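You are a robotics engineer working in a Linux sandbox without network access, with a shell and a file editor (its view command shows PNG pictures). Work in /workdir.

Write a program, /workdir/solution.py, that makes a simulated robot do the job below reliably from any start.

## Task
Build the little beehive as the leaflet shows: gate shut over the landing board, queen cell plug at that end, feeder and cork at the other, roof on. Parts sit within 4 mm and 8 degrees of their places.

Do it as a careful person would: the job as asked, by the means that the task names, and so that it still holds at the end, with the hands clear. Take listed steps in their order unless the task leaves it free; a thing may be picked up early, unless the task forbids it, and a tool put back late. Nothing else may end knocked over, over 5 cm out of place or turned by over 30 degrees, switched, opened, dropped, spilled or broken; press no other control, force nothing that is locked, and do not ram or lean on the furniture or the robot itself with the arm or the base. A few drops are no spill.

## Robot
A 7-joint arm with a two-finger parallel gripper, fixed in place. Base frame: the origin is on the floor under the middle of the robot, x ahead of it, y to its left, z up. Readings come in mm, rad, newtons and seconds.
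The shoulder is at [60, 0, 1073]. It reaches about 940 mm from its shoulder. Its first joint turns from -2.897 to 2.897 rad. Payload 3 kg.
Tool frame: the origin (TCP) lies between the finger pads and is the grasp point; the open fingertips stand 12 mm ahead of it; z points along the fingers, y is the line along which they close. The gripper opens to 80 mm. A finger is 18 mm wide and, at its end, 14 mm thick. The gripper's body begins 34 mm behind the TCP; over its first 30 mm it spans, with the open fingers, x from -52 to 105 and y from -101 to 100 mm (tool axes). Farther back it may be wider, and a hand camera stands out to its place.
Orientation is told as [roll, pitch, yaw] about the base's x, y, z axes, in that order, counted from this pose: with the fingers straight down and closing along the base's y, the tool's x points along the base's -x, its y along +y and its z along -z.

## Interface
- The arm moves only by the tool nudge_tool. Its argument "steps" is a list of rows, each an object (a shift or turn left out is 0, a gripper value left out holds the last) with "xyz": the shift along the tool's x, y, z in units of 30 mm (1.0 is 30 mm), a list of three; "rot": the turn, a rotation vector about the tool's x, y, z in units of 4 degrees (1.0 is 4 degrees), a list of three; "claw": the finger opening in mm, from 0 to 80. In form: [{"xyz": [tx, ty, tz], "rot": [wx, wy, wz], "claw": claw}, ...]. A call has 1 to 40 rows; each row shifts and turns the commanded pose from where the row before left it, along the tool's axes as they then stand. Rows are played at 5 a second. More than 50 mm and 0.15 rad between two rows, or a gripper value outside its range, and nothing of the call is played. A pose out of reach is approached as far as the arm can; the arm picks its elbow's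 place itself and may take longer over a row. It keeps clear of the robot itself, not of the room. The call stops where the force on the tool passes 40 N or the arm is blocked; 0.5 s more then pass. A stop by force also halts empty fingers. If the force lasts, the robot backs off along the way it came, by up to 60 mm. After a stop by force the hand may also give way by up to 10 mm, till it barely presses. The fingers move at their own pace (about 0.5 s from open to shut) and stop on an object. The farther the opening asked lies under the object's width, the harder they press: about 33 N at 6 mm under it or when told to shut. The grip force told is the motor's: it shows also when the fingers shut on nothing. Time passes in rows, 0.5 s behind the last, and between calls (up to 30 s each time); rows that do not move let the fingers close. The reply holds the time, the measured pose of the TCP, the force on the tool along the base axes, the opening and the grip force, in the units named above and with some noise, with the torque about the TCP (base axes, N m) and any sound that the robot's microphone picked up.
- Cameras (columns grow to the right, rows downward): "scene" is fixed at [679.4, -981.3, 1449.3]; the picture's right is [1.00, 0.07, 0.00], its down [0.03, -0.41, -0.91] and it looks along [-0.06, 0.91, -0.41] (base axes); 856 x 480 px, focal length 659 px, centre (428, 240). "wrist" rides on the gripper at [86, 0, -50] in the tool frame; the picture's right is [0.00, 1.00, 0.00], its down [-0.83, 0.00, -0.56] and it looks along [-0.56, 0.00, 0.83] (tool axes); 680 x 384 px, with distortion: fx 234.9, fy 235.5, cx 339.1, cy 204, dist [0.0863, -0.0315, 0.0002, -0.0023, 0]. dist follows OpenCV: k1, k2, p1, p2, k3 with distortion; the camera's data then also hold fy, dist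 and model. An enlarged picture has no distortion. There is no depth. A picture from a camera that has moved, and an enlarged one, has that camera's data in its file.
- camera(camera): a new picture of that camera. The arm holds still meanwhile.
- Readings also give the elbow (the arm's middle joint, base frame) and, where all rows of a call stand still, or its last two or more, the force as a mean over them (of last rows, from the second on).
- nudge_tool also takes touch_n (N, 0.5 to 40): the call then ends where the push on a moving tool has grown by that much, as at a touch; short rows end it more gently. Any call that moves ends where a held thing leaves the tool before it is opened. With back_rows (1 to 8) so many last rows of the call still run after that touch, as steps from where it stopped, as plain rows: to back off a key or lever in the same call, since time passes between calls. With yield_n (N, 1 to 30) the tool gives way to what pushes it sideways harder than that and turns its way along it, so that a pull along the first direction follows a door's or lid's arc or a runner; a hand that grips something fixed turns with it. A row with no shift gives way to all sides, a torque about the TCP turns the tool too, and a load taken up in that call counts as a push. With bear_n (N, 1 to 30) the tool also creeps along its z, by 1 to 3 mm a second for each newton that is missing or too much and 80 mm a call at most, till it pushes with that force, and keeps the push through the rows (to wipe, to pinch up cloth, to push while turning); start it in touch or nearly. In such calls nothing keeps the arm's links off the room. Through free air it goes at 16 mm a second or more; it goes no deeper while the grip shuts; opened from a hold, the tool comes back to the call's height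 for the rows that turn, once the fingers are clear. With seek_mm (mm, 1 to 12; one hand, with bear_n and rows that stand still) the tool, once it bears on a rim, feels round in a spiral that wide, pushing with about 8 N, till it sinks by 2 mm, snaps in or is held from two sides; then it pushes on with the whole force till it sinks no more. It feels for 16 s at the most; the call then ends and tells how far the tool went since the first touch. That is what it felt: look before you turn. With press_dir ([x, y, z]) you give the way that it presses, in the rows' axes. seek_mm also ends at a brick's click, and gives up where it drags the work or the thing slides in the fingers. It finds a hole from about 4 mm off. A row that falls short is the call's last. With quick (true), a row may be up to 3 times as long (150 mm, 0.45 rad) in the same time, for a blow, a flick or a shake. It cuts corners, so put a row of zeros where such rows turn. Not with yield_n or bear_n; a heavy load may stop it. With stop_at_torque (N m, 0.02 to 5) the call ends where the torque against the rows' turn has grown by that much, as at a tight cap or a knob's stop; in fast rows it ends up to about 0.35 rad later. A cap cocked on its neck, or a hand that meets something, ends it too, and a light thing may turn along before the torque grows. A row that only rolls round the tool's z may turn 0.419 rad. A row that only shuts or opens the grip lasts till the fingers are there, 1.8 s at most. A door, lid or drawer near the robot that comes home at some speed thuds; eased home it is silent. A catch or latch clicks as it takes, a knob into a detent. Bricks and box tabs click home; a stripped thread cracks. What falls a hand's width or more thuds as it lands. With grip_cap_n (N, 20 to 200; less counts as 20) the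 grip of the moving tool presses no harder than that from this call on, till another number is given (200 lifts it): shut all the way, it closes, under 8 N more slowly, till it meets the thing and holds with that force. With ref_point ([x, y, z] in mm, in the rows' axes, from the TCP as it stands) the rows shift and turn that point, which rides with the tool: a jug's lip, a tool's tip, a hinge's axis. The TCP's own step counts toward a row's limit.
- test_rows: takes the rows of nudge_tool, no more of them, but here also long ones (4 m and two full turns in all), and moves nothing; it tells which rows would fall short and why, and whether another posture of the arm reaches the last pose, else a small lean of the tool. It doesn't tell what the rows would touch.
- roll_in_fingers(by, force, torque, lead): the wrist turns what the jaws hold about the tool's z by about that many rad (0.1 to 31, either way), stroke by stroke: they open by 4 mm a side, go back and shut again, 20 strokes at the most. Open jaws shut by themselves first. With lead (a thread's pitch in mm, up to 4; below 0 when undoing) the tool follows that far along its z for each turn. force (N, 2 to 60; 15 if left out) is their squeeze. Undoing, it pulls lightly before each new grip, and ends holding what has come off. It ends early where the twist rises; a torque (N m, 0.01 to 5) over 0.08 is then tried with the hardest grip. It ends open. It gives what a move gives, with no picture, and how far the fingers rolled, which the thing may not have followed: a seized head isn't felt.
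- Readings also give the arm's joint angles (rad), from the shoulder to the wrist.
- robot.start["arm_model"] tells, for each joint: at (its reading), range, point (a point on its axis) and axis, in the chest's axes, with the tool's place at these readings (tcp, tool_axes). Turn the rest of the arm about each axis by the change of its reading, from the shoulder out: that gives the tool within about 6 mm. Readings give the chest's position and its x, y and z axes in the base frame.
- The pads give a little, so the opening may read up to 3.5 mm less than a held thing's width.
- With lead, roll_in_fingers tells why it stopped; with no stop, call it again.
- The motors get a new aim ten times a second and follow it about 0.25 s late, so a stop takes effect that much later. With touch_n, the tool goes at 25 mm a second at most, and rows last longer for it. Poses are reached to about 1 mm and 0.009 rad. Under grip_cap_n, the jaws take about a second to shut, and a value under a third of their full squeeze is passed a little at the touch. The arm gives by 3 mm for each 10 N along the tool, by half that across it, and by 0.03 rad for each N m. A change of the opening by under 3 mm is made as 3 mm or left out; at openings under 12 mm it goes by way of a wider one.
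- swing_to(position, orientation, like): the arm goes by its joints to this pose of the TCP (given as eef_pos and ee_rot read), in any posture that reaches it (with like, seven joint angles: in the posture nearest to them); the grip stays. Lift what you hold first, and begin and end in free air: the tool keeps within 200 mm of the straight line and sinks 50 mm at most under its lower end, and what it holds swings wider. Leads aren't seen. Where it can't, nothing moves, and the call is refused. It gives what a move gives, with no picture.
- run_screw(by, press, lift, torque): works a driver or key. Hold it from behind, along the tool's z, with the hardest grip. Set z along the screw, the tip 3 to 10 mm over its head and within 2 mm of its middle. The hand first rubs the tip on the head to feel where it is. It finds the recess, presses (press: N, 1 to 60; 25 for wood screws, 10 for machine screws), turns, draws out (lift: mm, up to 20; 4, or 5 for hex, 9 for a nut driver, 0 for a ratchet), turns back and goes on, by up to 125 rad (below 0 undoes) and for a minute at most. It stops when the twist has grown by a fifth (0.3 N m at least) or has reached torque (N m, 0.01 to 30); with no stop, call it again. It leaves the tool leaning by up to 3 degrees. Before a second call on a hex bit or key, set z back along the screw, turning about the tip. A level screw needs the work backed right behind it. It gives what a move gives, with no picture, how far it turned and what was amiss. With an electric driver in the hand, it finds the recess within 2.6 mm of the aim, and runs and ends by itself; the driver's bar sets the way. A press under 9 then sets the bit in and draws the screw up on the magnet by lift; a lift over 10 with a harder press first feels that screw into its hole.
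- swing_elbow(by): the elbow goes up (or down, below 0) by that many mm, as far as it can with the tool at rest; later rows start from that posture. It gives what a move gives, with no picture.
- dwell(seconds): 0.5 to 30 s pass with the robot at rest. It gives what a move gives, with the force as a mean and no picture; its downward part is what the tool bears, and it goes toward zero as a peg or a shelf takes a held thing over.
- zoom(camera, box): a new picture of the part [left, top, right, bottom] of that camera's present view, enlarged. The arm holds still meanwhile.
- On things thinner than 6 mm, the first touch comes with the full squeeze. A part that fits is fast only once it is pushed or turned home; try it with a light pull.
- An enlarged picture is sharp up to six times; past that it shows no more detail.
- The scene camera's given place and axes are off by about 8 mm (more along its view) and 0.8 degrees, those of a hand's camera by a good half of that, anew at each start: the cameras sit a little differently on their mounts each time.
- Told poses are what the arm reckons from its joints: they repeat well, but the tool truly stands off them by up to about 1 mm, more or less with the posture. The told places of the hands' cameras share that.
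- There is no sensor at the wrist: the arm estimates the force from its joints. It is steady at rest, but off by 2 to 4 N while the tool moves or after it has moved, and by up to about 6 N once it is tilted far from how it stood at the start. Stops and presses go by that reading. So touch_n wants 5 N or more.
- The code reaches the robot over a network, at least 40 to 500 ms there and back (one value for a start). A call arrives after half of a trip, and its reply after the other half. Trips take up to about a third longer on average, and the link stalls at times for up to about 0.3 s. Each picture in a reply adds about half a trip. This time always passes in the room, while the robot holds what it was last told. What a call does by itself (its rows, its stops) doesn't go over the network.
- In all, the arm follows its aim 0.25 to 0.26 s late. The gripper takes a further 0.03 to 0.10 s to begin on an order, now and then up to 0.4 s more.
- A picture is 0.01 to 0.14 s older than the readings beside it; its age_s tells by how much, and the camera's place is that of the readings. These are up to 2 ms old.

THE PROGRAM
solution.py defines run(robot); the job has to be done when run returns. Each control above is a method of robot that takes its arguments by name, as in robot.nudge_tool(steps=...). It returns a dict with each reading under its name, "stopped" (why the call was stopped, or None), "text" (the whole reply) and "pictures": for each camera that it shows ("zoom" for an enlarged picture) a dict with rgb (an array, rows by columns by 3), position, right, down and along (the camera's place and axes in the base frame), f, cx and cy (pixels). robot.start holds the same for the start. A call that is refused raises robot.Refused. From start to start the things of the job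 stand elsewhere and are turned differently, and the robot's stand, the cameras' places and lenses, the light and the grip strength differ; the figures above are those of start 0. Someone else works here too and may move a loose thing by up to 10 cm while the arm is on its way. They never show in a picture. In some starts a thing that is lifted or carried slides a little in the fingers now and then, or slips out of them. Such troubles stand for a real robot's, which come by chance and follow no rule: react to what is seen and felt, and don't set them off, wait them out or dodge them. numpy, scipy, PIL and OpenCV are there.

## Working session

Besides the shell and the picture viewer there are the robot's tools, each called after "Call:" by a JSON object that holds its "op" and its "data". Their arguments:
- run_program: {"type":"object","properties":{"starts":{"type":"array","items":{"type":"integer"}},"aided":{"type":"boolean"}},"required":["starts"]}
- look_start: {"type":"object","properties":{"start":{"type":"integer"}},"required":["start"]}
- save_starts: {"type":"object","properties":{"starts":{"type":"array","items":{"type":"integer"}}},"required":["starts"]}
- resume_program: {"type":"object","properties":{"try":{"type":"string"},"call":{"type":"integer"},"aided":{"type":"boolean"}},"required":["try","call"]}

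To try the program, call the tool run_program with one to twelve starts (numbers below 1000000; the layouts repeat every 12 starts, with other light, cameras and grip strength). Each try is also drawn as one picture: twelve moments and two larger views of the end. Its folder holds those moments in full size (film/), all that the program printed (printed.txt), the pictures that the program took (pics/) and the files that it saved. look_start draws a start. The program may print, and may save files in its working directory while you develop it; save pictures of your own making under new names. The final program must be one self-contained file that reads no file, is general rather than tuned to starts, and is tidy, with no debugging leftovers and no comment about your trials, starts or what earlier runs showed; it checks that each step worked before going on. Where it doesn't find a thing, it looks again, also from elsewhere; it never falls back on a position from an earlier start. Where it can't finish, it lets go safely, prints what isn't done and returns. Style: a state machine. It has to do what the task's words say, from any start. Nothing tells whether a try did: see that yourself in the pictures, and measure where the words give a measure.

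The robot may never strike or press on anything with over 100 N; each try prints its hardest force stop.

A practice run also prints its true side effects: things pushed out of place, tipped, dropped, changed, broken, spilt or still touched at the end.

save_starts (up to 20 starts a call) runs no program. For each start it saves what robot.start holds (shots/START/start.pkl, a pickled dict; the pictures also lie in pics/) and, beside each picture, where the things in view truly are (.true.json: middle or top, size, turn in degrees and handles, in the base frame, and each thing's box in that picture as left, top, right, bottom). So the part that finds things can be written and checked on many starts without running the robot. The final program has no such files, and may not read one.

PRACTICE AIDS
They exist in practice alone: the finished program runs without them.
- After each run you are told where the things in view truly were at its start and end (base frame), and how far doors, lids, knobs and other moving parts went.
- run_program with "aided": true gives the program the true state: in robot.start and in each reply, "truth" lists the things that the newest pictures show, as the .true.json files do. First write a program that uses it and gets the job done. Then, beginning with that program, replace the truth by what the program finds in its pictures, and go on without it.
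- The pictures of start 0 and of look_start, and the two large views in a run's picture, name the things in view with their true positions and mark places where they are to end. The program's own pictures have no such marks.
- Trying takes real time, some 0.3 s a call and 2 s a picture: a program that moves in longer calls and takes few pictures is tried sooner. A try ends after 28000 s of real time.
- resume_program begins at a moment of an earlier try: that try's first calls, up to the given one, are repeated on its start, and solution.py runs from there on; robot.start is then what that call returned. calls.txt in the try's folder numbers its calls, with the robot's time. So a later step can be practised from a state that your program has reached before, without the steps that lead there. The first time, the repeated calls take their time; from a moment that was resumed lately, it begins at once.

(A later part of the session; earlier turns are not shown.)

```bash
cd /workdir; cat src/70_plan.py
```

```text
# ---------------------------------------------------------------- grips and places


@dataclasses.dataclass(eq=False)
class Hold:
    """A way to grip a part: the tool's pose in the part's frame, before and after the fingers shut."""
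    pose: np.ndarray
    width: float
    opening: float
    cost: float = 0.0
    approach: np.ndarray = None

    def __post_init__(self):
        if self.approach is None:
            self.approach = self.pose


def pinches(point, width, opening, yaws=(0, 180), tilt=0, cost=0.0):
    """Grips from above that close along y, or along x for a yaw of 90; the hand leans by the tilt."""
    lean = turn("z", yaws[0]) @ turn("y", tilt) @ turn("z", -yaws[0])
    return [Hold(shift(*point) @ lean @ turn("z", yaw) @ DOWN, width, opening, cost) for yaw in yaws]


def lowest_corner(tilt):
    """How far the fingers' lowest corner lies from the TCP when the hand leans: towards the lean, and down."""
    sin, cos = np.sin(np.radians(abs(tilt))), np.cos(np.radians(tilt))
    return 9 * cos - FINGERTIP * sin, FINGERTIP * cos + 9 * sin


def top_holds(top, depth, width, opening, tilts=(0, -15, 15, -30, 30), offsets=(0,), cost=0.0):
    """Grips on the top edge of an upright part, whose lowest corner is the depth below it."""
    holds = []
    for tilt, offset in itertools.product(tilts, offsets):
        point = offset, 0, top - depth + lowest_corner(tilt)[1]
        holds += pinches(point, width, opening, tilt=tilt, cost=cost + abs(tilt) / 8 + abs(offset) / 12)
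    return holds


def tipping_holds():
    """Grips for a feeder beyond upright reach: the far finger tips it into the leaning hand."""
    holds = []
    for hold, side, (tip, lean) in itertools.product(top_holds(83.8, 22, 20, 80, (0, -15, 15), (0, -30, 30)), SIGNS,
                                                     ((8, 10), (13, 18), (14, 23), (14, 28))):
        tipped = shift(y=9.7 * side) @ turn("x", -tip * side) @ shift(y=-9.7 * side) @ shift(*hold.pose[:3, 3])
        approach = tipped @ turn("x", (tip - lean) * side) @ shift(*-hold.pose[:3, 3]) @ hold.pose
        holds.append(Hold(hold.pose, 20, 80, hold.cost + 4 + lean / 4, approach))
    return holds


def corner_holds(length, height, width):
    """Grips on the faces at a plate's corners, by which it is turned a quarter round in its own plane."""
    holds = []
    for side, end, tilt in itertools.product(SIGNS, SIGNS, (30, 45, 60)):
        point = side * (length / 2 - 9), 0, height / 2 + end * (height / 2 - 9)
        holds += pinches(point, width, width + 16, tilt=side * (90 - end * tilt), cost=8)
    return holds


def ear_holds(length, width):
    """Grips across an ear of a part that lies on its face, by which it is moved or stood on its other end."""
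    holds = []
    for side, face, lean in itertools.product(SIGNS, SIGNS, (4, 18, 30, 45, 58)):
        ahead, depth = lowest_corner(lean)
        point = side * (length / 2 + 2 + 18 * np.cos(np.radians(lean)) - ahead), 0, depth + 1.8 - width / 2
        holds += [Hold(shift(z=80) @ turn("x", 90 * face) @ hold.pose, 8, 22, 8) for hold in pinches(point, 8, 22, tilt=side * lean)]
    return holds


def bar_holds():
    """Grips across the side bar of a frame that lies or leans, by which it is stood upright."""
    holds = []
    for side, face, lean in itertools.product(SIGNS, SIGNS, (30, 45, 58)):
        holds += pinches((52 * side, face * (2.7 + lowest_corner(lean)[1]), 60), 6, 20, ACROSS, face * (90 - lean), 10)
    return holds


def gate_holds():
    """Grips on the knob; across the top, clear of the wall behind the rails; and others for moving it aside."""
    holds = pinches((0, -7.5, 93.5), 20, 36, cost=6)
    for tilt, point in ((0, (-13.2, 88)), (9, (-13.2, 89)), (-15, (-13.5, 88)), (-30, (-15, 87)), (-45, (-19.5, 79)),
                        (-55, (-19.5, 79))):
        holds += pinches((0, *point), 16, 34, ACROSS, tilt, abs(tilt) / 15)
    for tilt in (32, 39, 46, 51):
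        ahead, depth = lowest_corner(tilt)
        holds += pinches((0, -3 - ahead, 83 - 5.5 / np.tan(np.radians(tilt)) + depth), 36, 52, ACROSS, tilt)
    for along, lean in itertools.product((68, 45, 20), (-30, -15, 0, 15, 30, 45)):
        lift = max(2, (1.8 + lowest_corner(lean)[1] - apply(STANCES["gate"], [0, 0, along])[2]) / STANCES["gate"][2, 1])
        holds += pinches((0, lift, along), 36, 52, ACROSS, 77.5 + lean, 1 + lift / 5)
    for (yaws, width), lean in itertools.product(((ACROSS, 16), ((0, 180), 20)), (0, -15, 15, -30, 30)):
        knob_up = pinches((0, 0, 4.3 + lowest_corner(lean)[1]), width, width + 16, yaws, lean, 8)
        holds += [Hold(shift(z=78) @ turn("x", 90) @ hold.pose, width, width + 16, 8) for hold in knob_up]
    return holds


ACROSS, ALL_ROUND = (90, 270), tuple(range(0, 360, 30))


def peg_holds(width):
    """Grips on a peg's head: from above as it stands; aslant as it lies, to stand it up; or just to move it aside."""
    holds = pinches((0, 0, 15), width, width + 14, ALL_ROUND)
    for tilt in (41, 47, 53):
        stem_hidden, stem_in_view = pinches((0, 6.8, 14), width, width + 14, ACROSS, tilt)
        holds += [stem_in_view, dataclasses.replace(stem_hidden, cost=2)]
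    holds += [Hold(turn("z", yaw) @ hold.pose, width, width + 14, hold.cost + 4)
              for hold in top_holds(14, 11.5, width, width, (20, 35)) for yaw in ALL_ROUND]
    holds += pinches((0, 2, -2), width, width + 14, ACROSS, 135, 8)
    for skew, lean in itertools.product((0, -14, 14, -28, 28), (0, 20, 40)):
        ahead, depth = lowest_corner(lean)
        lying = turn("x", -90) @ shift(y=-7) @ turn("z", skew)
        holds += [Hold(lying @ hold.pose, width + abs(skew) / 12, width + 16, 3 + abs(skew) / 7 + lean / 20)
                  for hold in pinches((0, -ahead if lean else 0, depth - 8), width, width, ACROSS, lean)]
    return holds


def odd_holds(part, table):
    """Yields grips that close level on any spot of a part, however it lies, where friction will hold it."""
    shape, random = part.shape, np.random.default_rng(0)
    points = apply(part.pose, np.vstack([shape.skin, shape.points, shape.points]))
    normals = np.vstack([shape.normals, shape.first, shape.second]) @ part.pose[:3, :3].T
    for yaw, lean in itertools.product(np.arange(0, 360, 7.5), (0, -15, 15, -30, 30, -45, 45)):
        for x, y, z in apply(part.pose, random.permutation(shape.points)[:30]):
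            tool = shift(x, y, max(z + 7, table + lowest_corner(lean)[1] + 1.5)) @ turn("z", yaw) @ turn("y", lean) @ DOWN
            local = apply(inv(tool), points)
            between = (abs(local[:, 0]) < 9) & (local[:, 2] > -6) & (local[:, 2] < FINGERTIP - 2) & (abs(local[:, 1]) < 62)
            if not between.any():
                continue
            local, facing = local[between], normals[between] @ tool[:3, 1]
            low, high = local[:, 1].min(), local[:, 1].max()
            left, right = local[(local[:, 1] < low + 1) & (facing < -0.8)], local[(local[:, 1] > high - 1) & (facing > 0.8)]
            if 4 < high - low < 62 and min(len(left), len(right)) > 1:
                skew = np.linalg.norm((left[:, None] - right)[..., ::2], axis=2).min() / (high - low)
                lever, shallow = np.linalg.norm((part.middle - tool[:3, 3])[:2]), max(left[:, 2].min(), right[:, 2].min(), 3) - 3
                if skew < 0.7:
                    yield Hold(inv(part.pose) @ tool @ shift(y=(low + high) / 2), high - low, high - low + 12,
                               6 * skew + lever / 15 + shallow)


HOLDS = {
    "side": top_holds(99.8, 14, 11, 30) + top_holds(99.8, 10, 11, 30, (0,), cost=4) + corner_holds(129, 99.8, 11),
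    "entrance": top_holds(127.9, 28, 11, 30) + corner_holds(113, 127.9, 11),
    "blue": top_holds(127.9, 28, 11, 30) + corner_holds(113, 127.9, 11),
    "gate": gate_holds(),
    "frame": top_holds(83.8, 12, 14, 30) + corner_holds(110, 83.8, 14) + ear_holds(110, 14) + bar_holds(),
    "feeder": top_holds(83.8, 13, 20, 40, offsets=(0, -25, 25)) + tipping_holds() + corner_holds(99.4, 83.8, 20) + ear_holds(99.4, 19.4),
    "cover": top_holds(15.8, 10.8, 57, 67, (0, -15, 15), (0, -25, 25, -45, 45)),
    "plug": peg_holds(20) + [Hold(turn("x", -90) @ hold.pose, 42, 56, 8) for hold in pinches((0, 7, 4.5), 42, 56)],
    "cork": peg_holds(21),
    "roof": top_holds(52, 20.5, 16, 40, (0, -12, 12)),
}
POST_HOLDS = [hold for a in SIGNS for b in SIGNS for hold in pinches((74 * a, 74.2 * b, POST_TOP - 4), 30, 44)]
GATE_SHELVES = [("cover", (0, 0, 16), (80, 100)), *[("roof", (0, 54 * a, 28), (65, 90, 115)) for a in SIGNS],
                *[("roof", (64 * a, 0, 28), (0,)) for a in SIGNS]]
PLATE_SHELVES = [("wall rack", (0, y, 18), range(0, 180, 30)) for y in (35, 105, 180)]
SYMMETRY = {"entrance": (0,), "gate": (0,), "plug": ALL_ROUND, "cork": ALL_ROUND}


@dataclasses.dataclass(eq=False)
class Berth:
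    """Where a part is let go: a pose on its anchor, or in the room if there is none.

    The part is lined up by sight at each of the stops, which are heights over that pose, to within the
    tolerance.  It then goes down until it rests, or is let go there in the air if it is to drop.
    Above the last stop it may come in at a slant along its y axis.
    """
    anchor: Body
    place: np.ndarray
    stops: tuple
    tolerance: tuple = (0.45, 0.45)
    drop: bool = False
    opening: float = 10.0
    room: float = 1.5
    force: float = 6.0
    seated: float = 4.5
    slant: float = 0.0
    search: tuple = ((0, 0),)
    price: float = 0.0

    @property
    def pose(self):
        return self.anchor.pose @ self.place if self.anchor else self.place

    def over(self, height):
        return raised(self.pose, height) @ shift(y=self.slant * max(0, height - self.stops[-1]))

    def turns(self, yaws):
        return [dataclasses.replace(self, place=self.place @ turn("z", yaw), slant=self.slant * np.cos(np.radians(yaw)))
                for yaw in yaws]


def standoff(tool, distance=70):
    """A pose on the hand's way down to the tool pose."""
    return shift(*distance * unit(UP - tool[:3, 2])) @ tool


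def draggable(body):
    """Whether the body lies so that fingertips pressed on its top can draw it over the table."""
    if body.kind in ("roof", "cover"):
        return body.pose[2, 2] > 0.9
    return body.kind in HOLDS and abs(body.pose[2, 1]) > 0.9


class Planner:
    """Chooses grips that suit both where a part is and where it is to go."""

    def __init__(self, scene):
        self.scene, self.arm = scene, scene.arm
        self.uneven, self.mishaps = [], collections.Counter()

    def strain(self, tool):
        """How awkward the pose is for the arm; infinite if it is out of reach."""
        if tool[2, 2] > -0.4:
            return np.inf
        spare, cramp, roll = self.arm.leeway(tool)
        if spare < 4 or cramp < 0 or roll < 4:
            return np.inf
        return 12 / spare + 15 / (cramp + 4) + 15 / roll + (angle_between(tool[:3, 2], -UP) / 45) ** 2

    def pick_cost(self, part, pose, hold):
        tool = pose @ hold.approach
        cost = self.strain(tool) + hold.cost + 2 * self.mishaps[hold]
        if cost == np.inf or self.strain(standoff(tool)) == np.inf:
            return np.inf
        hand = hand_shape(round(hold.opening))
        if apply(tool, hand.points)[:, 2].min() < self.scene.table + 0.8:
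            return np.inf
        room = 25
        for distance in (0, 15, 40, 70):
            room = self.scene.room_for(hand, standoff(tool, distance), [part], room)
            if room < 2 or separation(hand, standoff(tool, distance), part.shape, pose, 2) < 1:
                return np.inf
        return cost + 8 / room if self.scene.room_for_forearm(tool, [part]) > 5 else np.inf

    def place_cost(self, part, berth, hold):
        tool = berth.pose @ hold.pose
        cost = self.strain(tool) + self.strain(raised(tool, berth.stops[0]))
        if cost == np.inf:
            return np.inf
        hand = hand_shape(round(hold.width + berth.opening))
        if apply(tool, hand.points)[:, 2].min() < self.scene.table + 0.8:
            return np.inf
        room = self.scene.room_for(hand, tool, [part])
        if room < berth.room or self.scene.room_for_forearm(tool, [part]) < 5:
            return np.inf
        return cost + 8 / max(room, 3) + berth.price

    def playable(self, pick, place):
        """Whether the robot itself agrees that it can make the moves."""
        way = [self.arm.aim]
        for tool in (pick, place):
            high = self.arm.within_reach(raised(tool, 120), 6)
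            way += self.arm.arc(way[-1], high) + [tool, high]
        return self.arm.can_follow(way[1:])

    def even(self, place):
        """Whether no part has failed to come to rest near the place."""
        return all(apart(place, spot)[0] > 90 for spot in self.uneven)

    def stages(self, part):
        """Free places where the part can be set down to be gripped anew: in a slot, on a flat thing or on the table."""
        scene, pose = self.scene, self.arm.aim @ part.pose if part.held else part.pose
        if part.kind == "gate" and pose[2, 1] < -0.5:
            for rack, slot, yaw in itertools.product(scene.every("wall rack"), RACKS["wall rack"]["side"], (0, 180)):
                place = rack.pose @ shift(y=slot) @ turn("z", yaw) @ shift(y=-2.8) @ laid("gate", "x", -17)
                if self.even(place):
                    yield Berth(None, place, (30,), (3, 2), force=5, seated=9, search=[(0, y) for y in (0, 4, -4, 8, -8)])
        stances, shelves = [STANCES[part.kind]], GATE_SHELVES if part.kind == "gate" else []
        if part.kind in ON_END and pose[2, 2] < 0.9:
            shelves = PLATE_SHELVES
            stances += [laid(part.kind, "y", ON_END[part.kind] * side) for side in SIGNS]
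        if part.kind in ON_END and abs(pose[2, 1]) > 0.5 or part.kind == "gate" and pose[2, 1] < -0.5:
            stances += [laid(part.kind, "x", 90 * np.sign(pose[2, 1]))]
        stances = [shift(*-apply(stance, part.shape.middle)[:2]) @ stance for stance in stances]
        places = [body.pose @ shift(*spot) @ turn("z", yaw + 180 * half) for kind, spot, yaws in shelves
                  for body in scene.every(kind) for yaw in yaws for half in (0, 1)]
        places += [shift(*spot) @ turn("z", yaw) for spot in scene.free_spots(pose[:3, 3], 26, 52) for yaw in ALL_ROUND]
        for place, stance in itertools.product(places, stances):
            if self.even(place) and self.arm.polar(place)[1] < 790 and scene.room_for(part.shape, raised(place @ stance, 10), [part], 9) > 7:
                yield Berth(None, place @ stance, (25,), tolerance=(1.5, 1.5), opening=14, room=1.2, force=5)

    def direct(self, part, picks, berths):
        """The ways from the picks straight to the berths, the best first."""
        ways = [(cost + self.place_cost(part, berth, hold), hold, berth) for hold, cost in picks for berth in berths]
        return sorted((way for way in ways if way[0] < np.inf), key=lambda way: way[0])

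    def staged(self, part, picks, berths, depth=3):
        """The ways from the picks to stages from where the berths, or else such stages, can be served."""
        onward = {}
        for cost, hold, _ in self.direct(part, [(hold, 0) for hold in HOLDS[part.kind] if hold.approach is hold.pose], berths):
            onward.setdefault(hold, cost)
        ways, useful = [], {}
        for stage in self.stages(part) if picks else ():
            stage.price = min([cost + self.pick_cost(part, stage.pose, hold) for hold, cost in onward.items()] + [np.inf])
            if stage.price < np.inf:
                useful.setdefault(tuple(stage.pose[2, :3].round(1)), []).append(stage)
                ways += self.direct(part, picks[:12], [stage])[:1]
            if len(ways) >= 12:
                break
        if useful and not ways and depth > 1:
            best = [stage for alike in useful.values() for stage in sorted(alike, key=lambda stage: stage.price)[:12]]
            return self.staged(part, picks, best, depth - 1)
        return sorted(ways, key=lambda way: way[0])

    def picks(self, part, holds):
        """The holds by which the part can be taken as it lies, each with its cost, the best first."""
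        picks = [(hold, self.pick_cost(part, part.pose, hold)) for hold in holds]
        return sorted((pick for pick in picks if pick[1] < np.inf), key=lambda pick: pick[1])

    def first_playable(self, part, ways):
        return next(((hold, berth) for _, hold, berth in ways[:6]
                     if self.playable(part.pose @ hold.approach, berth.pose @ hold.pose)), None)

    def route(self, part, berths):
        """The grip and the berth or stage for the part's next move, or None."""
        picks = self.picks(part, HOLDS[part.kind])
        way = self.first_playable(part, self.direct(part, [pick for pick in picks if pick[0].approach is pick[0].pose], berths))
        if way or not picks or part.kind == "roof":
            return way
        return self.first_playable(part, self.staged(part, picks, berths))

    def rescue(self, part):
        """Any grip that lifts an awkwardly lying part out, and bare table to drop it on in a handier way; or None."""
        scene, usual, choices = self.scene, STANCES[part.kind], []
        for (hold, cost), lean in itertools.product(self.picks(part, odd_holds(part, scene.table)), (0, -25, 25, -45, 45)):
            tilted = turn("y", lean) @ DOWN @ inv(hold.pose)
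            amiss = np.linalg.norm((tilted - usual)[2, 2 if part.kind in PEGS else 0:3])
            foot = apply(tilted, part.shape.points)[:, 2].min()
            fall = max(0, foot + 2 - apply(turn("y", lean) @ DOWN, hand_shape(80).points)[:, 2].min())
            if fall < 15:
                tilted = shift(*-apply(tilted, part.shape.middle)[:2], fall - foot) @ tilted
                choices.append((cost + 12 * amiss + abs(lean) / 30 + fall / 5, hold, tilted))
        spots = [spot for spot in scene.free_spots(scene.middle, 30, 120)
                 if 500 < np.hypot(*(spot - self.arm.shoulder)[:2]) < 750 and np.linalg.norm((spot - part.middle)[:2]) > 50]
        for cost, hold, tilted in sorted(choices, key=lambda choice: choice[0])[:40]:
            places = [shift(*spot) @ turn("z", yaw) @ tilted for spot in spots[:8] for yaw in ALL_ROUND]
            rooms = [scene.room_for(part.shape, place, [part], 40) for place in places]
            berths = [Berth(None, place, (30,), (3, 3), drop=True, force=5, seated=20, price=-room / 4)
                      for place, room in zip(places, rooms) if room > 8 and self.even(place)]
            way = self.first_playable(part, self.direct(part, [(hold, cost)], berths)[:2])
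            if way:
                return way
        return None

    def way_out(self, tool):
        """The level shift, mostly none, that takes the gripped part out from under things before it is lifted."""
        def room(offset):
            steps = [offset / 2 + 2 * UP] + [offset + height * UP for height in (2, 8, 16, 25, 35)]
            return min(self.scene.room_for(shape, pose, limit=0) for step in steps for shape, pose in self.scene.carried(shift(*step) @ tool))

        offsets = [np.zeros(3)] + [length * turn("z", yaw)[:3, 0] for length in (15, 30) for yaw in range(0, 360, 30)]
        return offsets[0] if room(offsets[0]) > -2.5 else max(offsets, key=lambda offset: room(offset) - np.linalg.norm(offset) / 15)

    def refuge(self, part, width, home):
        """Where the held part can be set down as it is now gripped: where it came from or on a stage; else None."""
        hold = Hold(inv(part.pose), width, width)
        return next((berth for berth in itertools.chain([home], self.stages(part))
                     if self.even(berth.pose) and self.place_cost(part, berth, hold) < np.inf), None)

    def room_to_slide(self, part, offset):
        """The room round the part if it is shifted so; none if that is farther from the robot or towards the table's edge."""
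        scene, middle = self.scene, part.middle + offset
        farthest = max(np.hypot(*(part.middle - self.arm.shoulder)[:2]) + 6, 760)
        if np.hypot(*(middle - self.arm.shoulder)[:2]) > farthest:
            return -np.inf
        if scene.depth_in_kit(middle) < min(scene.depth_in_kit(part.middle) - 1, -30):
            return -np.inf
        return scene.room_for(part.shape, shift(*offset) @ part.pose, [part, *part.riders], 8)

    def slides(self, part, berths, step=10.0):
        """First strokes of free ways over the table to where the part can be gripped, the best first; a peg rolls."""
        axes, holds = step * levelled(part.pose)[:3, :2], HOLDS[part.kind]
        room = functools.lru_cache(None)(lambda cell: self.room_to_slide(part, axes @ cell))
        if part.kind in ("roof", "cover"):
            holds = {hold for _, hold, _ in self.direct(part, [(hold, 0) for hold in holds], berths)}

        def first_stroke(path):
            least = min(map(room, path)) - 1
            return axes @ next(cell for cell in path[::-1] if cell == path[1] or all(
                room(tuple(spot)) > least for spot in np.linspace((0, 0), cell, 12)))

        queue, seen, found = [(0.0, [(0, 0)])], set(), []
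        while queue and queue[0][0] < min([450] + [25 * total for total, _ in found]):
            length, path = heapq.heappop(queue)
            if path[-1] in seen:
                continue
            seen.add(path[-1])
            cost = min([self.pick_cost(part, shift(*axes @ path[-1]) @ part.pose, hold) for hold in holds] + [np.inf])
            if cost < np.inf and length:
                found.append((cost + length / 25, path))
            for move in itertools.product((-1, 0, 1), (0,) if part.kind in PEGS else (-1, 0, 1)):
                cell = path[-1][0] + move[0], path[-1][1] + move[1]
                if cell not in seen and room(cell) > min(room((0, 0)), 0) - 1:
                    heapq.heappush(queue, (length + step * np.hypot(*move) + 3 * (8 - room(cell)), path + [cell]))
        return [first_stroke(path) for _, path in sorted(found)[:6]]

    def dragging(self, part, stroke):
        """The part, where the shut fingertips are to press on its top and how far to draw it from there; or None."""
        upward = part.shape.normals @ part.pose[2, :3]
        upward = upward > upward.max() - 0.05
        levels = np.round((part.shape.skin * part.shape.normals).sum(1), 1)
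        level = max(set(levels[upward]), key=lambda value: (levels[upward] == value).sum() + value)
        spots = apply(part.pose, part.shape.skin[upward & (levels == level)])
        middle, inward = spots.mean(0), unit((self.arm.shoulder - part.middle) * (1, 1, 0))
        if part.kind in PEGS:
            middle = apply(part.pose, 7 * UP) + 10 * UP - 6 * unit(stroke)
        spans = ((spots - middle) @ inward).max(), ((spots - middle) @ unit(stroke)).max()
        leans = [(lean, 0) for lean in range(0, 50, 5)] + list(itertools.product((8, 15, 28), range(30, 360, 30)))
        corners = np.array([(9 * a, 14.4 * b, FINGERTIP) for a in SIGNS for b in SIGNS])
        options = []
        for ahead in spans[0] - np.array([50, 30, 18, 8, 2]) if part.kind == "roof" else (0,):
            point = middle + ahead * inward
            way = unit(stroke) * min(np.linalg.norm(stroke) * 1.15, max(16 if ahead else 32, 1.6 * (spans[1] - ahead)))
            for (lean, side), roll in itertools.product(leans, range(-90, 181, 15)):
                tool = turn("z", heading(-inward) + side) @ turn("y", -lean) @ turn("z", roll - side) @ DOWN
                tips = apply(tool, corners)
                edge = tips[tips[:, 2] < (np.sort(tips[:, 2])[1] + 0.1 if part.kind in PEGS else tips[:, 2].min() + 1)]
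                if part.kind in PEGS and np.ptp(edge @ unit(stroke)) < 20:
                    continue
                tool = shift(*point - (*edge.mean(0)[:2], edge[:, 2].min())) @ tool
                strain = max(self.strain(tool), self.strain(shift(*way) @ tool), self.strain(standoff(tool, 40)))
                options.append((strain + abs(roll) / 400 + lean / 15 + ahead / 40 + 30 / np.linalg.norm(way), tool, way))
        for strain, tool, way in sorted(options, key=lambda option: option[0]):
            if strain < np.inf and all(self.scene.room_for(hand_shape(0), pose, [part], 5) > 4
                                       for pose in (tool, shift(*way) @ tool, standoff(tool, 40))):
                return part, tool, way
        return None

    def pulls(self, part, berths):
        """Yields bodies to drag, each with a stroke: the part itself, to move or topple it, then neighbours in the way."""
        scene = self.scene
        if draggable(part):
            yield from ((part, stroke) for stroke in self.slides(part, berths))
        elif part.kind == "gate" and abs(part.pose[2, 0]) > 0.4:
            strokes = [30 * side * unit(part.pose[:3, 1] * (1, 1, 0)) for side in (-1, 1)]
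            yield from ((part, stroke) for stroke in strokes if min(self.room_to_slide(part, stroke * k) for k in (0.4, 0.8)) > 0)
        neighbours = [body for body in scene.besides(part, *scene.one("hive").riders)
                      if draggable(body) and separation(part.shape, part.pose, body.shape, body.pose, 60) < 60]
        for body in sorted(neighbours, key=lambda body: -body.shape.radius):
            scene.bodies.remove(body)
            helps = self.route(part, berths) or (draggable(part) and self.slides(part, berths))
            scene.bodies.append(body)
            strokes = [length * turn("z", yaw)[:3, 0] for length in (55, 30) for yaw in range(0, 360, 20)] if helps else []
            least = min(self.room_to_slide(body, np.zeros(3)), 3) - 1
            gains = [(separation(part.shape, part.pose, body.shape, shift(*stroke) @ body.pose, 120), k)
                     for k, stroke in enumerate(strokes)
                     if all(self.room_to_slide(body, stroke * share) > least for share in (0.25, 0.5, 0.75, 1))]
            now = separation(part.shape, part.pose, body.shape, body.pose, 120)
            yield from ((body, strokes[k]) for gap, k in sorted(gains, reverse=True)[:4] if gap > now + 8)

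    def pull(self, part, berths):
        """The first of those drags that the hand can make, or None."""
        return next(filter(None, itertools.starmap(self.dragging, self.pulls(part, berths))), None)

    def servable(self, part, berths):
        """Whether the hand, with a usual grip on the part, can get to one of the berths."""
        return any(self.place_cost(part, berth, hold) < np.inf for hold in HOLDS[part.kind] if hold.cost < 4 for berth in berths)

    def haul(self, suits):
        """A grip on one of the hive's posts and the shortest free stroke after which the hive stands as suits; or None."""
        hive = self.scene.one("hive")
        start, least = hive.pose, min(self.room_to_slide(hive, np.zeros(3)), 3) - 1
        best_place = self.arm.from_polar([self.scene.bearing, 600, self.scene.table, 0, 0, 0])[:3, 3]

        def suits_after(stroke):
            hive.put(shift(*stroke) @ start)
            verdict = suits()
            hive.put(start)
            return verdict

        for length in (25, 35, 45, 60, 80, 100):
            strokes = [length * turn("z", yaw)[:3, 0] for yaw in range(0, 360, 15)]
            for stroke in sorted(strokes, key=lambda stroke: np.linalg.norm(start[:3, 3] + stroke - best_place)):
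                if all(self.room_to_slide(hive, stroke * share) > least for share in (0.25, 0.5, 0.75, 1)):
                    if suits_after(stroke) and suits_after(stroke - 12 * unit(stroke)):
                        for hold, _ in self.picks(hive, POST_HOLDS):
                            if self.strain(shift(*stroke) @ start @ hold.pose) < np.inf:
                                return hold, stroke
        return None
```

```bash
cd /workdir; cat src/60_scene.py
```

```text
# ---------------------------------------------------------------- the scene

SHOULDER_OVER_FOOT = 333.0
CRUISE = POST_TOP + 24
CERTAIN, FOUND, STILL_THERE = 0.78, 0.6, 0.35
ALL_SIDES = (-85, 0, 85, 170)
FENCE = 165.0
NEAR_RING = [(bearing, 450, 400, 0.26) for bearing in (-36, -12, 12, 32)]
OUTLOOKS = [(bearing, 500, 380, -0.2) for bearing in (-14, 14)]
FAR_RING = [(bearing, 640, 320, 0.17) for bearing in (38, 19, 0, -20, -40)]
INVENTORY = ({"roof": 1, "side": 2, "blue": 1, "entrance": 1, "frame": 3, "feeder": 1},
             {"wall rack": 1, "frame rack": 1, "cover": 2, "block": 1},
             {"stand": 1, "gate": 1, "plug": 1, "cork": 1})


class Scene:
    """What is known of the table and the things on it, and the safe ways for the hand among them."""

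    def __init__(self, robot):
        self.arm = Arm(robot)
        self.camera = Camera(robot, self.arm)
        self.bodies, self.outposts, self.ground = [], [], None
        self.table = self.arm.shoulder[2] - SHOULDER_OVER_FOOT
        picture = robot.start["pictures"]["scene"]
        eye, along = np.array(picture["position"]), np.array(picture["along"])
        self.bearing = heading(eye + along * (self.table + 120 - eye[2]) / along[2] - self.arm.shoulder)

    def every(self, kind):
        return [body for body in self.bodies if body.kind == kind]

    def one(self, kind):
        return next(iter(self.every(kind)), None)

    @property
    def middle(self):
        return self.arm.from_polar([self.bearing, 660, self.table, 0, 0, 0])[:3, 3]

    @property
    def load(self):
        return next((body for body in self.bodies if body.held), None)

    def besides(self, *bodies):
        return [body for body in self.bodies if body not in bodies]

    def rested(self, body):
        """The body's pose, set right down on the table, or a peg's on its block, if it nearly rests there."""
        rise = self.table + BLOCK_TOP - body.pose[2, 3]
        if body.kind in PEGS and body.pose[2, 2] > 0.98 and abs(rise) < 5:
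            return raised(levelled(body.pose), rise)
        for rest in RESTS[body.kind]:
            upward = body.pose[:3, :3] @ rest[2, :3]
            rise = self.table + apply(rest, body.shape.middle)[2] - body.middle[2]
            if angle_between(upward, UP) < 6 and abs(rise) < 5:
                return raised(body.pivot @ twist([0, 0, 0, *np.cross(upward, UP)]) @ inv(body.pivot) @ body.pose, rise)
        return body.pose

    # -- room to move

    def room_for(self, shape, pose, ignore=(), limit=25.0):
        """How far a shape at this pose is from the things on the table."""
        for body in self.besides(self.load, *ignore):
            limit = separation(shape, pose, body.shape, body.pose, limit)
        return limit

    def room_for_forearm(self, tool, ignore=(), limit=25.0):
        """How far the forearm is from the table and the things on it."""
        links = self.arm.links(tool)
        limit = min(limit, links[:, 2].min() - LINK_RADIUS - self.table)
        for body in self.besides(self.load, *ignore):
            if np.linalg.norm(links - body.middle, axis=1).min() < body.shape.radius + LINK_RADIUS + limit:
                points = apply(body.pose, body.shape.cloud[::3])
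                limit = min(limit, np.linalg.norm(points[:, None] - links, axis=2).min() - LINK_RADIUS)
        return limit

    def carried(self, tool):
        """The shapes that move with the tool, each with its pose."""
        load = [(self.load.shape, tool @ self.load.pose)] if self.load else []
        return [(hand_shape(round(self.arm.gap)), tool)] + load

    def lowest(self, tool):
        return min(apply(pose, shape.points)[:, 2].min() for shape, pose in self.carried(tool)) - self.table

    def room_at(self, tool, limit=25.0):
        """The room round the arm with the hand as it is now, and round its load."""
        limit = self.room_for_forearm(tool, limit=min(limit, self.lowest(tool)))
        for shape, pose in self.carried(tool):
            limit = self.room_for(shape, pose, limit=limit)
        return limit

    def lifted(self, tool, height):
        """The pose above this one where nothing of hand and load hangs lower than the height."""
        return raised(tool, max(0, height - self.lowest(tool)))

    def way_to(self, goal, start):
        """The poses of a free way: direct if that is clear, else over the top of things."""
        direct = self.arm.arc(start, goal)
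        if goal[2, 2] < -0.93 or apart(start, goal)[0] < 100:
            if all(self.room_at(pose, 13) > 12 for pose in divide(start, direct, 25, 12)):
                return direct
        for extra, inward in itertools.product((0, 50, 120), (0, 70, 150)):
            first, last = (self.arm.within_reach(self.lifted(pose, CRUISE + extra), 4) for pose in (start, goal))
            between = [self.arm.within_reach(self.arm.from_polar(self.arm.polar(pose) - (0, inward, 0, 0, 0, 0)), 4)
                       for pose in (first, last)]
            way = [first, between[0], *self.arm.arc(*between), last]
            if all(self.room_at(pose, 13) > 12 for pose in divide(first, way, 30, 15)):
                return way + [goal]
        raise Setback("there is no free way for the hand")

    def travel(self, goal):
        """Takes the hand to the pose; a leaning hand comes down only once the elbow is up."""
        way = self.way_to(goal, self.arm.aim)
        for leg in (way[:-1], way[-1:]) if goal[2, 2] > -0.93 and len(way) > 1 else (way,):
            self.arm.go(*leg, speed=170 if self.load else 230, rest=1)
            self.arm.raise_elbow()

    # -- looking

    def fenced(self, tool):
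        """Whether the hand keeps near the kit, and so off the room's walls."""
        outline = cv2.convexHull(np.float32([self.arm.shoulder[:2], *self.outposts]))
        return not self.outposts or all(cv2.pointPolygonTest(outline, (x, y), True) > -FENCE
                                        for x, y, _ in apply(tool, hand_shape(80).points[::25]))

    def viewpoint(self, point, roll, distance, lean=16):
        """A free pose from which the camera has the point in the middle of its view, or None."""
        for share, extra in itertools.product((1, 0.5, 0), range(0, 300, 30)):
            facing = turn("z", heading(point - self.arm.shoulder) + share * roll) @ turn("y", lean) @ DOWN
            eye = point - (distance + extra) * (facing @ self.camera.seat)[:3, 2]
            pose = self.arm.within_reach(shift(*eye) @ facing @ shift(*-self.camera.seat[:3, 3]), 20)
            if self.room_at(pose) > 20 and self.fenced(pose):
                return pose
        return None

    def exposure(self, body, tool):
        """The share of the body's edges that the camera would see from this pose."""
        eye = (tool @ self.camera.seat)[:3, 3]
        points = apply(body.pose, body.shape.points[body.shape.facing(apply(inv(body.pose), eye))])
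        for other in self.besides(self.load):
            back = inv(other.pose)
            points = points[~other.shape.hides(apply(back, points), apply(back, eye))]
        return len(points) / len(body.shape.points)

    def best_sides(self, body, distance, lean):
        """The two rolls of the hand, well apart, from which the body shows best."""
        present, worth = self.arm.polar(self.arm.aim)[5], {}
        for roll in range(-100, 190, 20):
            pose = self.viewpoint(body.middle, roll, distance, lean)
            if pose is not None and abs(self.arm.polar(pose)[5] - roll) < 15:
                worth[roll] = self.exposure(body, pose) * distance / np.linalg.norm(pose[:3, 3] - body.middle)
        best = max([*worth.values(), 0.01])
        pairs = [(a, b) for a in worth for b in worth if 60 <= abs(a - b) <= 100]
        return max(pairs, key=lambda pair: (worth[pair[0]] + worth[pair[1]]) / best - abs(pair[0] - present) / 600,
                   default=(-40, 40))

    def shoot(self, *bodies, margin=15):
        """A picture of the bodies and the margin round them."""
        corners = np.array(list(itertools.product(SIGNS, repeat=3)))
        return self.camera.shoot(np.vstack([
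            apply(self.arm.aim @ body.pose if body.held else body.pose,
                  body.shape.middle + corners * (body.shape.high - body.shape.middle + margin)) for body in bodies]))

    def views_of(self, body, rolls, distance, margin=15, lean=16):
        """Pictures of the body from several sides."""
        views = []
        self.arm.fingers(80)
        for roll in rolls or self.best_sides(body, distance, lean):
            pose = self.viewpoint(body.middle, roll, distance, lean)
            if pose is not None:
                self.travel(pose)
                views.append(self.shoot(body, margin=margin))
        if not views:
            raise Setback(f"there is no room to look at the {body.kind}")
        return views

    def sweep(self, stations=NEAR_RING + FAR_RING, turned=0):
        """Pictures of the whole table."""
        views = []
        self.arm.fingers(80)
        for bearing, radius, height, lean in stations:
            pose = self.arm.from_polar([self.bearing + bearing + turned, radius, self.table + height, 0, lean, 0])
            self.arm.go(self.lifted(self.arm.aim, 300), *self.arm.arc(self.lifted(self.arm.aim, 300), pose), speed=240, rest=1)
            self.arm.raise_elbow()
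            views.append(self.camera.shoot())
        return views

    def chart(self, views, known, table=None):
        return Chart(views, known, self.middle, 520, table or self.table)

    def learn_table_tone(self, views):
        spots = np.array([self.arm.from_polar([self.bearing + bearing, radius, self.table, 0, 0, 0])[:3, 3]
                          for bearing in range(-30, 31, 3) for radius in range(520, 860, 30)])
        tones = [tone(view.sample(view.project(spots)[0][None])[0])[view.shows(spots, [])] for view in views]
        self.camera.table_tone = np.median(np.concatenate(tones), axis=0)

    def find_hive(self, views):
        """Looks for the hive's floor, first level with the arm's foot and then at other heights."""
        for height in self.table + np.array([0, -30, 30, -60, 60]):
            for pose in self.chart(views, [], height).candidates("hive", 0, 2):
                hive = Body("hive", pose)
                best = best_views(hive, views, [], 1)
                fit(hive, best, [], spread(5, 5, 7, 0.5, 0.5, 2))
                if merit_of(hive, best, []) > 0.7:
                    hive.pose = levelled(hive.pose)
                    return hive
        raise Setback("the hive's floor is not in sight")

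    def calibrate(self, hive, views):
        """Finds how the camera sits on the hand, from the hive as it shows from several sides."""
        sightings, points = [], hive.shape.points[::100]
        for view in views:
            seen = Body("hive", hive.pose)
            if view.shows(apply(seen.pose, points), []).mean() > 0.7:
                if fit(seen, [view], [], spread(6, 6, 8, 0.5, 0.5, 1)) > 0.55:
                    sightings.append((view.told, apply(inv(view.pose) @ seen.pose, points)))

        def misfit(x):
            true = apply(hive.pose @ twist([*x[6:9], 0, 0, x[9]]), points)
            return np.concatenate([(apply(told @ twist(x[:6]), local) - true).ravel() for told, local in sightings]
                                  + [x[:6] / spread(10, 10, 10, 1, 1, 1)])

        if len(sightings) < 4:
            raise Setback("the hive's floor does not show well enough")
        x = least_squares(misfit, np.zeros(10), loss="soft_l1").x
        self.camera.error, hive.pose = twist(x[:6]), hive.pose @ twist([*x[6:9], 0, 0, x[9]])
        for _ in range(2):
            settle({hive: spread(2, 2, 2, 0.01, 0.01, 1)}, views, self.bodies, spread(2, 2, 2, 0.3, 0.3, 0.3))
        self.table = hive.pose[2, 3]

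    def sightings(self, body, views, middle, half):
        """Where the views may show the body, at rest or fallen, within so far of the middle; the likeliest first."""
        others = self.besides(body, *body.riders)
        known = [other for other in others if other.kind not in ("block", "stand")]
        found = search(body, Chart(views, known, middle, half + 60, self.table), others, 3, fallen=True)
        if body.kind != "hive":
            top = middle[2] + 50 if half < 100 else self.table + CRUISE
            found += search_fallen(body, views, others, np.r_[middle[:2] - half, self.table], np.r_[middle[:2] + half, top])
        found = [(merit * min(1, uncovered(other, others) / (0.3 if body.kind in PEGS else 0.7)), other)
                 for merit, other in found if self.depth_in_kit(other.middle) > -FENCE]
        return sorted(found, key=lambda pair: -pair[0])

    def leads(self, body):
        """Yields likely poses of a lost body: where it was last seen, round there, and then on the whole table."""
        if body.lost:
            yield body
        below = body.twin(raised(body.pose, min(0, self.table + 60 - body.middle[2])))
        for near in (True, False):
            views = self.views_of(below, (-70, 0, 70), 300, 130) if near else self.sweep(turned=-6)
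            places = []
            for merit, lead in self.sightings(body, views, *((below.middle, 220) if near else (self.middle, 460))):
                if merit > STILL_THERE and len(places) < 3 and all(np.linalg.norm(lead.middle - place) > 60 for place in places):
                    places.append(lead.middle)
                    yield lead

    def refind(self, body):
        """Finds a body that has been moved or has fallen; each lead gets a close look from all sides."""
        results = []
        for lead in self.leads(body):
            views = self.views_of(lead, ALL_SIDES, 170 + 0.8 * body.shape.radius, 45, 12)
            results += [(merit, found, views) for merit, found in self.sightings(body, views, lead.middle, 55)[:1]]
            log("  refind", body.kind, lead.middle.round(), *[(round(m, 2), f.middle.round(), f.pose[2, :3]) for m, f, _ in results[-1:]])
            if results and results[-1][0] > CERTAIN:
                break
        merit, found, views = max(results, key=lambda result: result[0], default=(0, None, None))
        if merit < FOUND:
            raise Setback(f"the {body.kind} is not in sight")
        body.put(found.pose)
        body.lost = False
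        if body.kind == "entrance":
            face_rails(body, views, self.bodies)
        overlay(views[-1], self.bodies, "refind_" + body.kind)

    def confirm(self, body, views):
        """Fits a standing body to new pictures and tells whether it has shifted; it is a setback if it is gone."""
        before = body.pose
        fit_either(body, views, self.bodies, on_table(2, 1), on_table(7, 3), 0.1)
        share = edge_share(body, views, self.bodies)
        log("  confirm", body.kind, round(share, 2), six(inv(before) @ body.pose)[[0, 1, 5]])
        if share < STILL_THERE:
            body.put(before)
            raise Setback(f"the {body.kind} is not where it was")
        return apart(before, body.pose)[0] > 4

    def missing(self, group):
        return {kind: count - len(self.every(kind)) for kind, count in group.items() if count > len(self.every(kind))}

    def take_stock(self, views, around=None):
        """Searches the views for everything that is not known yet, big things first."""
        for group in filter(self.missing, INVENTORY):
            chart = Chart(views, self.bodies, around.middle, 240, self.table) if around else self.chart(views, self.bodies)
            for kind, count in self.missing(group).items():
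                for merit, body in search(Body(kind), chart, self.bodies, count):
                    log("  found", kind, round(merit, 2), body.middle.round())
                    if merit > FOUND:
                        self.enter(body, views)

    def look_closer(self):
        """Searches for what is still missing in closer pictures round the things that are known."""
        for body in [body for kind in ("block", "gate", "cover", "blue") for body in self.every(kind)]:
            if any(map(self.missing, INVENTORY)):
                self.take_stock(self.views_of(body, (-60, 0, 60), 260, 130), body)

    def enter(self, body, views):
        if body.kind == "entrance":
            face_rails(body, views, self.bodies)
        self.bodies.append(body)

    def depth_in_kit(self, point):
        """How far the point is inside the area that the kit first took up, where there is sure to be table."""
        return cv2.pointPolygonTest(self.ground, (point[0], point[1]), True)

    def free_spots(self, near, radius, ample):
        """Places among the kit with this much bare table round them, first those that are near and have ample room."""
        grid = np.array([(*near[:2] + step, self.table + 5) for step in
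                         np.mgrid[-420:421:20, -420:421:20].reshape(2, -1).T])
        grid = grid[[self.depth_in_kit(spot) > 0 for spot in grid]]
        room = np.full(len(grid), 999.0)
        for body in self.besides(self.load):
            footprint = apply(body.pose, body.shape.cloud[::4])[:, :2]
            room = np.minimum(room, np.linalg.norm(grid[:, None, :2] - footprint, axis=2).min(1))
        spots = []
        for k in np.argsort(np.linalg.norm(grid - near, axis=1) - 3 * np.minimum(room, ample)):
            if room[k] > radius and all(np.linalg.norm(grid[k] - spot) > 35 for spot in spots):
                spots.append(grid[k] - 5 * UP)
        return spots

    def touch_table(self):
        """The table's true height, felt with the fingertips on the hive's nearest post."""
        hive = self.one("hive")
        tops = apply(hive.pose, [(69 * a, 77 * b, POST_TOP + FINGERTIP) for a in SIGNS for b in SIGNS])
        top = min(tops, key=lambda point: np.linalg.norm(point - self.arm.shoulder))
        pose = shift(*top) @ turn("z", heading(top - self.arm.shoulder)) @ DOWN
        self.arm.fingers(0)
        self.travel(raised(pose, 45))
        if self.confirm(hive.twin(hive.pose), [self.shoot(hive)]):
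            raise Setback("the hive has been moved")
        self.arm.go(raised(pose, 10), speed=100, rest=1)
        touched = not self.arm.feel(raised(pose, -8), 5, 8)
        height = self.arm.pose[2, 3] - top[2]
        self.arm.go(raised(pose, 45))
        return self.table + height if touched else self.table

    def survey(self):
        """Finds the table and the kit, and calibrates the camera on the way."""
        views = self.sweep(NEAR_RING)
        self.learn_table_tone(views)
        hive = self.find_hive(views)
        self.bodies, self.table, self.bearing = [hive], hive.pose[2, 3], heading(hive.middle - self.arm.shoulder)
        views += self.sweep(OUTLOOKS + FAR_RING)
        self.learn_table_tone(views)
        for turned in (0, -12, 12):
            views += self.sweep(OUTLOOKS, turned) if turned else []
            self.bodies += [body for merit, body in search(Body("leaflet"), self.chart(views, [hive]), [hive]) if merit > FOUND]
            if self.one("leaflet"):
                break
        views += self.views_of(hive, ALL_SIDES, 300, lean=20)
        self.calibrate(hive, views)
        for leaflet in self.every("leaflet"):
            fit(leaflet, views, self.bodies, spread(4, 4, 2, 1, 1, 1))
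            self.bodies = self.besides(leaflet) + [Body("easel", leaflet.pose)]
        self.take_stock(views)
        self.outposts = [body.middle[:2] for body in self.bodies if body.kind not in ("easel", "gate", "plug")]
        self.look_closer()
        feet = np.vstack([apply(body.pose, body.shape.points) for body in self.bodies if body.kind not in ("gate", "plug")])
        self.ground = cv2.convexHull(np.float32(feet[feet[:, 2] < self.table + 6, :2]))
        table = self.touch_table()
        log("  table", self.table, table, [(b.kind, b.middle.round()) for b in self.bodies])
        standing = [body for body in self.bodies if body.kind in ("hive", "roof", "cover", "block")]
        for body in self.bodies:
            body.pose = raised(body.pose, table - self.table)
        self.camera.error = shift(z=(self.table - table) * 0.83) @ shift(y=(table - self.table) * 0.56) @ self.camera.error
        self.table = table
        for body in standing:
            body.pose = levelled(raised(body.pose, table - body.pose[2, 3]))
        for _ in range(2):
            settle({body: spread(2, 2, 0.03, 0.01, 0.01, 1) for body in standing}, views, self.bodies,
                   spread(2, 2, 2, 0.3, 0.3, 0.3))
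        for body in self.bodies:
            if body.kind in ("feeder", "gate", *SMALL, *RACKS):
                body.pose = self.rested(body)
                settle({body: on_table(2, 2)}, views, self.bodies)
            if body.kind in RACKED:
                body.pose = raised(body.pose, table - body.pose[2, 3])
        return views
```

```bash
cd /workdir; ls runs | tail -15; ls runs/032_start128 | head -30 | tr '\n' ' '; ls runs/032_start128/*.pkl; sed -n 100,115p runs/032_start128/calls.txt | cut -c1-200; W=200 ./lgs 032_start128 "CHECKPOINT 107" 30
```

```text
031_start117
031_start118
031_start119
032_start120
032_start121
032_start122
032_start123
032_start124
032_start125
032_start126
032_start127
032_start128
032_start129
032_start130
032_start131
calls.txt ck107.pkl ck79.pkl film film.png log.txt pics printed.txt solution.py v083_sight_side.jpg v093_line_side.jpg v095_line_side.jpg v097_line_side.jpg v107_check0_side.jpg v107_check1_side.jpg v129_refind_side.jpg v151_refind_side.jpg v174_refind_side.jpg v195_refind_side.jpg v216_refind_side.jpg v237_refind_side.jpg v257_refind_side.jpg v277_refind_side.jpg runs/032_start128/ck107.pkl
runs/032_start128/ck79.pkl
100 219.6 s nudge_tool
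101 220.9 s nudge_tool
102 222.1 s nudge_tool
103 223.6 s nudge_tool
104 223.8 s zoom
105 227.7 s nudge_tool
106 228.7 s swing_elbow
107 228.8 s zoom
108 231.1 s nudge_tool
109 231.9 s nudge_tool
110 233.3 s nudge_tool
111 233.5 s zoom
112 234.6 s nudge_tool
113 237.2 s nudge_tool
114 238.2 s swing_elbow
115 238.3 s zoom
[107 477s] CHECKPOINT 107 1 table 740.1
[107 477s] SETBACK there is no grip on the second side wall
[107 477s] STATE recover second side wall
[129 526s] refind side [469. 456. 790.] (1.22, array([469., 456., 789.]), array([0., -0., 1.]))
[129 526s] refound side [469. 456. 789.] up [0. -0. 1.]
[129 527s] SETBACK there is no grip on the second side wall
[129 527s] STATE recover second side wall
[151 594s] refind side [469. 456. 790.] (1.22, array([469., 456., 789.]), array([0., -0., 1.]))
[151 594s] refound side [469. 456. 789.] up [0. -0. 1.]
[151 595s] SETBACK there is no grip on the second side wall
[151 595s] STATE recover second side wall
[174 655s] refind side [469. 456. 789.] (1.2, array([469., 456., 789.]), array([0., -0., 1.]))
[174 655s] refound side [469. 456. 789.] up [0. -0. 1.]
[174 656s] SETBACK there is no grip on the second side wall
[174 656s] STATE recover second side wall
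[195 718s] refind side [469. 456. 790.] (np.float64(1.19), array([469., 456., 789.]), array([0., -0., 1.]))
[195 718s] refound side [469. 456. 789.] up [0. -0. 1.]
[195 719s] SETBACK there is no grip on the second side wall
[195 719s] STATE recover second side wall
[216 784s] refind side [469. 456. 790.] (1.22, array([469., 456., 789.]), array([0., -0., 1.]))
[216 784s] refound side [469. 456. 789.] up [0. -0. 1.]
[216 785s] SETBACK there is no grip on the second side wall
[216 785s] STATE recover second side wall
[237 848s] refind side [469. 456. 789.] (1.22, array([469., 456., 789.]), array([0., -0., 1.]))
[237 848s] refound side [469. 456. 789.] up [0. -0. 1.]
[237 848s] SETBACK there is no grip on the second side wall
[237 848s] STATE recover second side wall
[257 915s] refind side [469. 456. 789.] (1.17, array([469., 456., 789.]), array([0., -0., 1.]))
[257 915s] refound side [469. 456. 789.] up [0. -0. 1.]
[257 916s] SETBACK there is no grip on the second side wall
```

```bash
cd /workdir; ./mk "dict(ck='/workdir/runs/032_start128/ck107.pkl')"
```

```text
2580 solution.py
```

Call:
{"op": "resume_program", "data": {"try": "032_start128", "call": 107}}

```text
start 128: the program ran to its end; ended at 1046 s after 515 calls; force stops 0; side effects: none; picture: runs/033_start128/film.png
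truly, at the start (base frame, mm): hive floor middle [663.0, 384.0, 816.0], turned -134.0 degrees; notched side wall middle [421.0, 407.0, 790.0], turned -45.0 degrees; notched side wall middle [470.0, 456.0, 790.0], turned -45.0 degrees; blue end wall middle [520.0, 506.0, 804.0], turned -45.0 degrees; entrance wall middle [357.0, 343.0, 804.0], turned -45.0 degrees; wax frame middle [247.0, 481.0, 782.0], turned -45.0 degrees; wax frame middle [293.0, 527.0, 782.0], turned -45.0 degrees; wax frame middle [339.0, 573.0, 782.0], turned -45.0 degrees; red feeder middle [419.0, 663.0, 782.0], turned 125.0 degrees; entrance gate middle [513.0, 227.0, 745.0], turned -40.0 degrees; cover board middle [706.0, 157.0, 748.0], turned 47.0 degrees; cover board middle [774.0, 11.0, 748.0], turned -49.0 degrees; queen cell plug middle [591.0, 157.0, 750.0], turned -166.0 degrees; cork stopper middle [732.0, -32.0, 773.0], turned -45.0 degrees; hive roof middle [928.0, 114.0, 766.0], turned -55.0 degrees
truly, at the end (base frame, mm): hive floor middle [640.0, 391.0, 816.0], turned -135.0 degrees; notched side wall middle [604.0, 334.0, 814.0], turned -45.0 degrees; blue end wall middle [703.0, 329.0, 828.0], turned -135.0 degrees; entrance gate middle [587.0, 444.0, 809.0], turned -135.0 degrees; cover board middle [630.0, 402.0, 864.0], turned 45.0 degrees; cover board middle [671.0, 360.0, 864.0], turned -135.0 degrees; hive roof middle [651.0, 380.0, 897.0], turned -135.0 degrees; leaflet middle [856.0, 538.0, 873.0], turned -45.0 degrees
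The hive is built.
```

```bash
cd /workdir; W=200 head -40 runs/033_start128/log.txt | cut -c1-200
```

```text
[1 133s] STATE choose None
[1 133s] CHECKPOINT 108 1 table 740.1
[1 133s] STATE locate second side wall
[1 133s] STATE plan second side wall
[1 134s] STATE haul second side wall
[1 134s]   haul [  74.   -74.2  148.  -180.     0.     0. ] [-42.43 -42.43   0.  ]
[3 136s]   elbow [ 0.98  0.53 -0.36  1.66  0.21  0.99 -0.24] [-25.  31.  -4.]
[4 137s]   elbow [ 0.97  0.53 -0.36  1.66  0.21  0.99 -0.24] [-24.  31.  -4.]
[5 138s]   confirm hive 0.87 [0.34 0.48 0.03]
[9 150s]   hauled 30.0 [-1.3 -1.4 -1.6] [-42.49 -43.21  -0.41]
[13 154s]   elbow [ 0.87  0.68 -0.46  1.25  0.43  1.52  0.5 ] [-22.  38.  -7.]
[14 155s]   elbow [ 0.7   0.64 -0.21  1.26  0.29  1.49  0.57] [-10.  17.  -2.]
[17 159s]   confirm hive 0.83 [-1.98 -0.34  0.22]
[17 159s] STATE locate second side wall
[17 159s] STATE plan second side wall
[18 159s]   route hold [  0.    0.   97.8   0.  180.    0. ] tool polar [ 48.13 612.61 837.88  -0.    -0.01 -93.04] berth hive [ 33.78 767.27 861.34   0.    -0.   101.38]
[18 159s] STATE grasp second side wall
[21 164s]   sight side 1.31 [-0.6  -0.1  -0.22 -0.03  0.01 -0.05]
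[24 167s]   gap 10.6
[26 169s]   lifted 0.84 [ 0.22 -0.22  0.17  0.12 -0.07 -0.1 ]
[26 169s] STATE carry second side wall
[28 182s]   confirm hive 0.85 [-0.15  0.3   0.02]
[29 184s] STATE insert second side wall
[31 185s]   line 148 miss [0.27 1.11] [ 0.23 -0.63 -0.42 -0.35 -0.07  0.43] merit 0.90 grip [ 0.12 -0.19  0.41  0.14 -0.1  -0.09] anchor 0.84 [-0.08 -0.28  0.  ]
[33 188s]   line 132 miss [0.21 0.03] [-0.21 -0.    0.11 -0.    0.28 -0.02] merit 0.91 grip [ 0.13 -0.16  0.36  0.12 -0.1  -0.12] anchor 0.85 [ 0.12  0.14 -0.05]
[34 196s]   stop: stopped in row 32: the force on the tool changed by as much as was asked; the commanded pose now lies on the row's line, as far along as the tool got [0.1 1.7 1.3]
[34 196s]   off [ 33.79 767.11 858.41  -0.01   0.   101.2 ] [ 1.98 -0.44 -3.48  0.07 -0.11  0.  ] [ 40.  78. 108.] [ 0.53  0.96  0.09  1.13 -0.08  1.05 -1.73]
[34 196s]   down (0, 0) height 0.5 [0.1 1.7 1.3]
[34 196s] STATE release second side wall
[37 199s] STATE check second side wall
[42 204s]   confirm hive 0.85 [ 0.14 -0.01 -0.07]
[42 205s]   measure [1.26 1.19 1.23 1.16] [ 0.21 -0.27  0.23] 0.2
[42 205s] STATE choose second side wall
[42 205s] CHECKPOINT 149 2 table 740.1
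[42 205s] STATE locate entrance wall
[42 205s] STATE plan entrance wall
[43 206s]   route hold [   0.     0.   111.9 -180.     0.     0. ] tool polar [ 49.17 457.66 851.99   0.     0.    85.8 ] berth hive [ 38.71 690.6  875.2    0.    -0.     6.35]
[43 206s] STATE grasp entrance wall
[46 209s]   sight entrance 1.21 [ 0.6   0.59 -0.47  0.22 -0.08  0.06]
[49 212s]   gap 11.1
```

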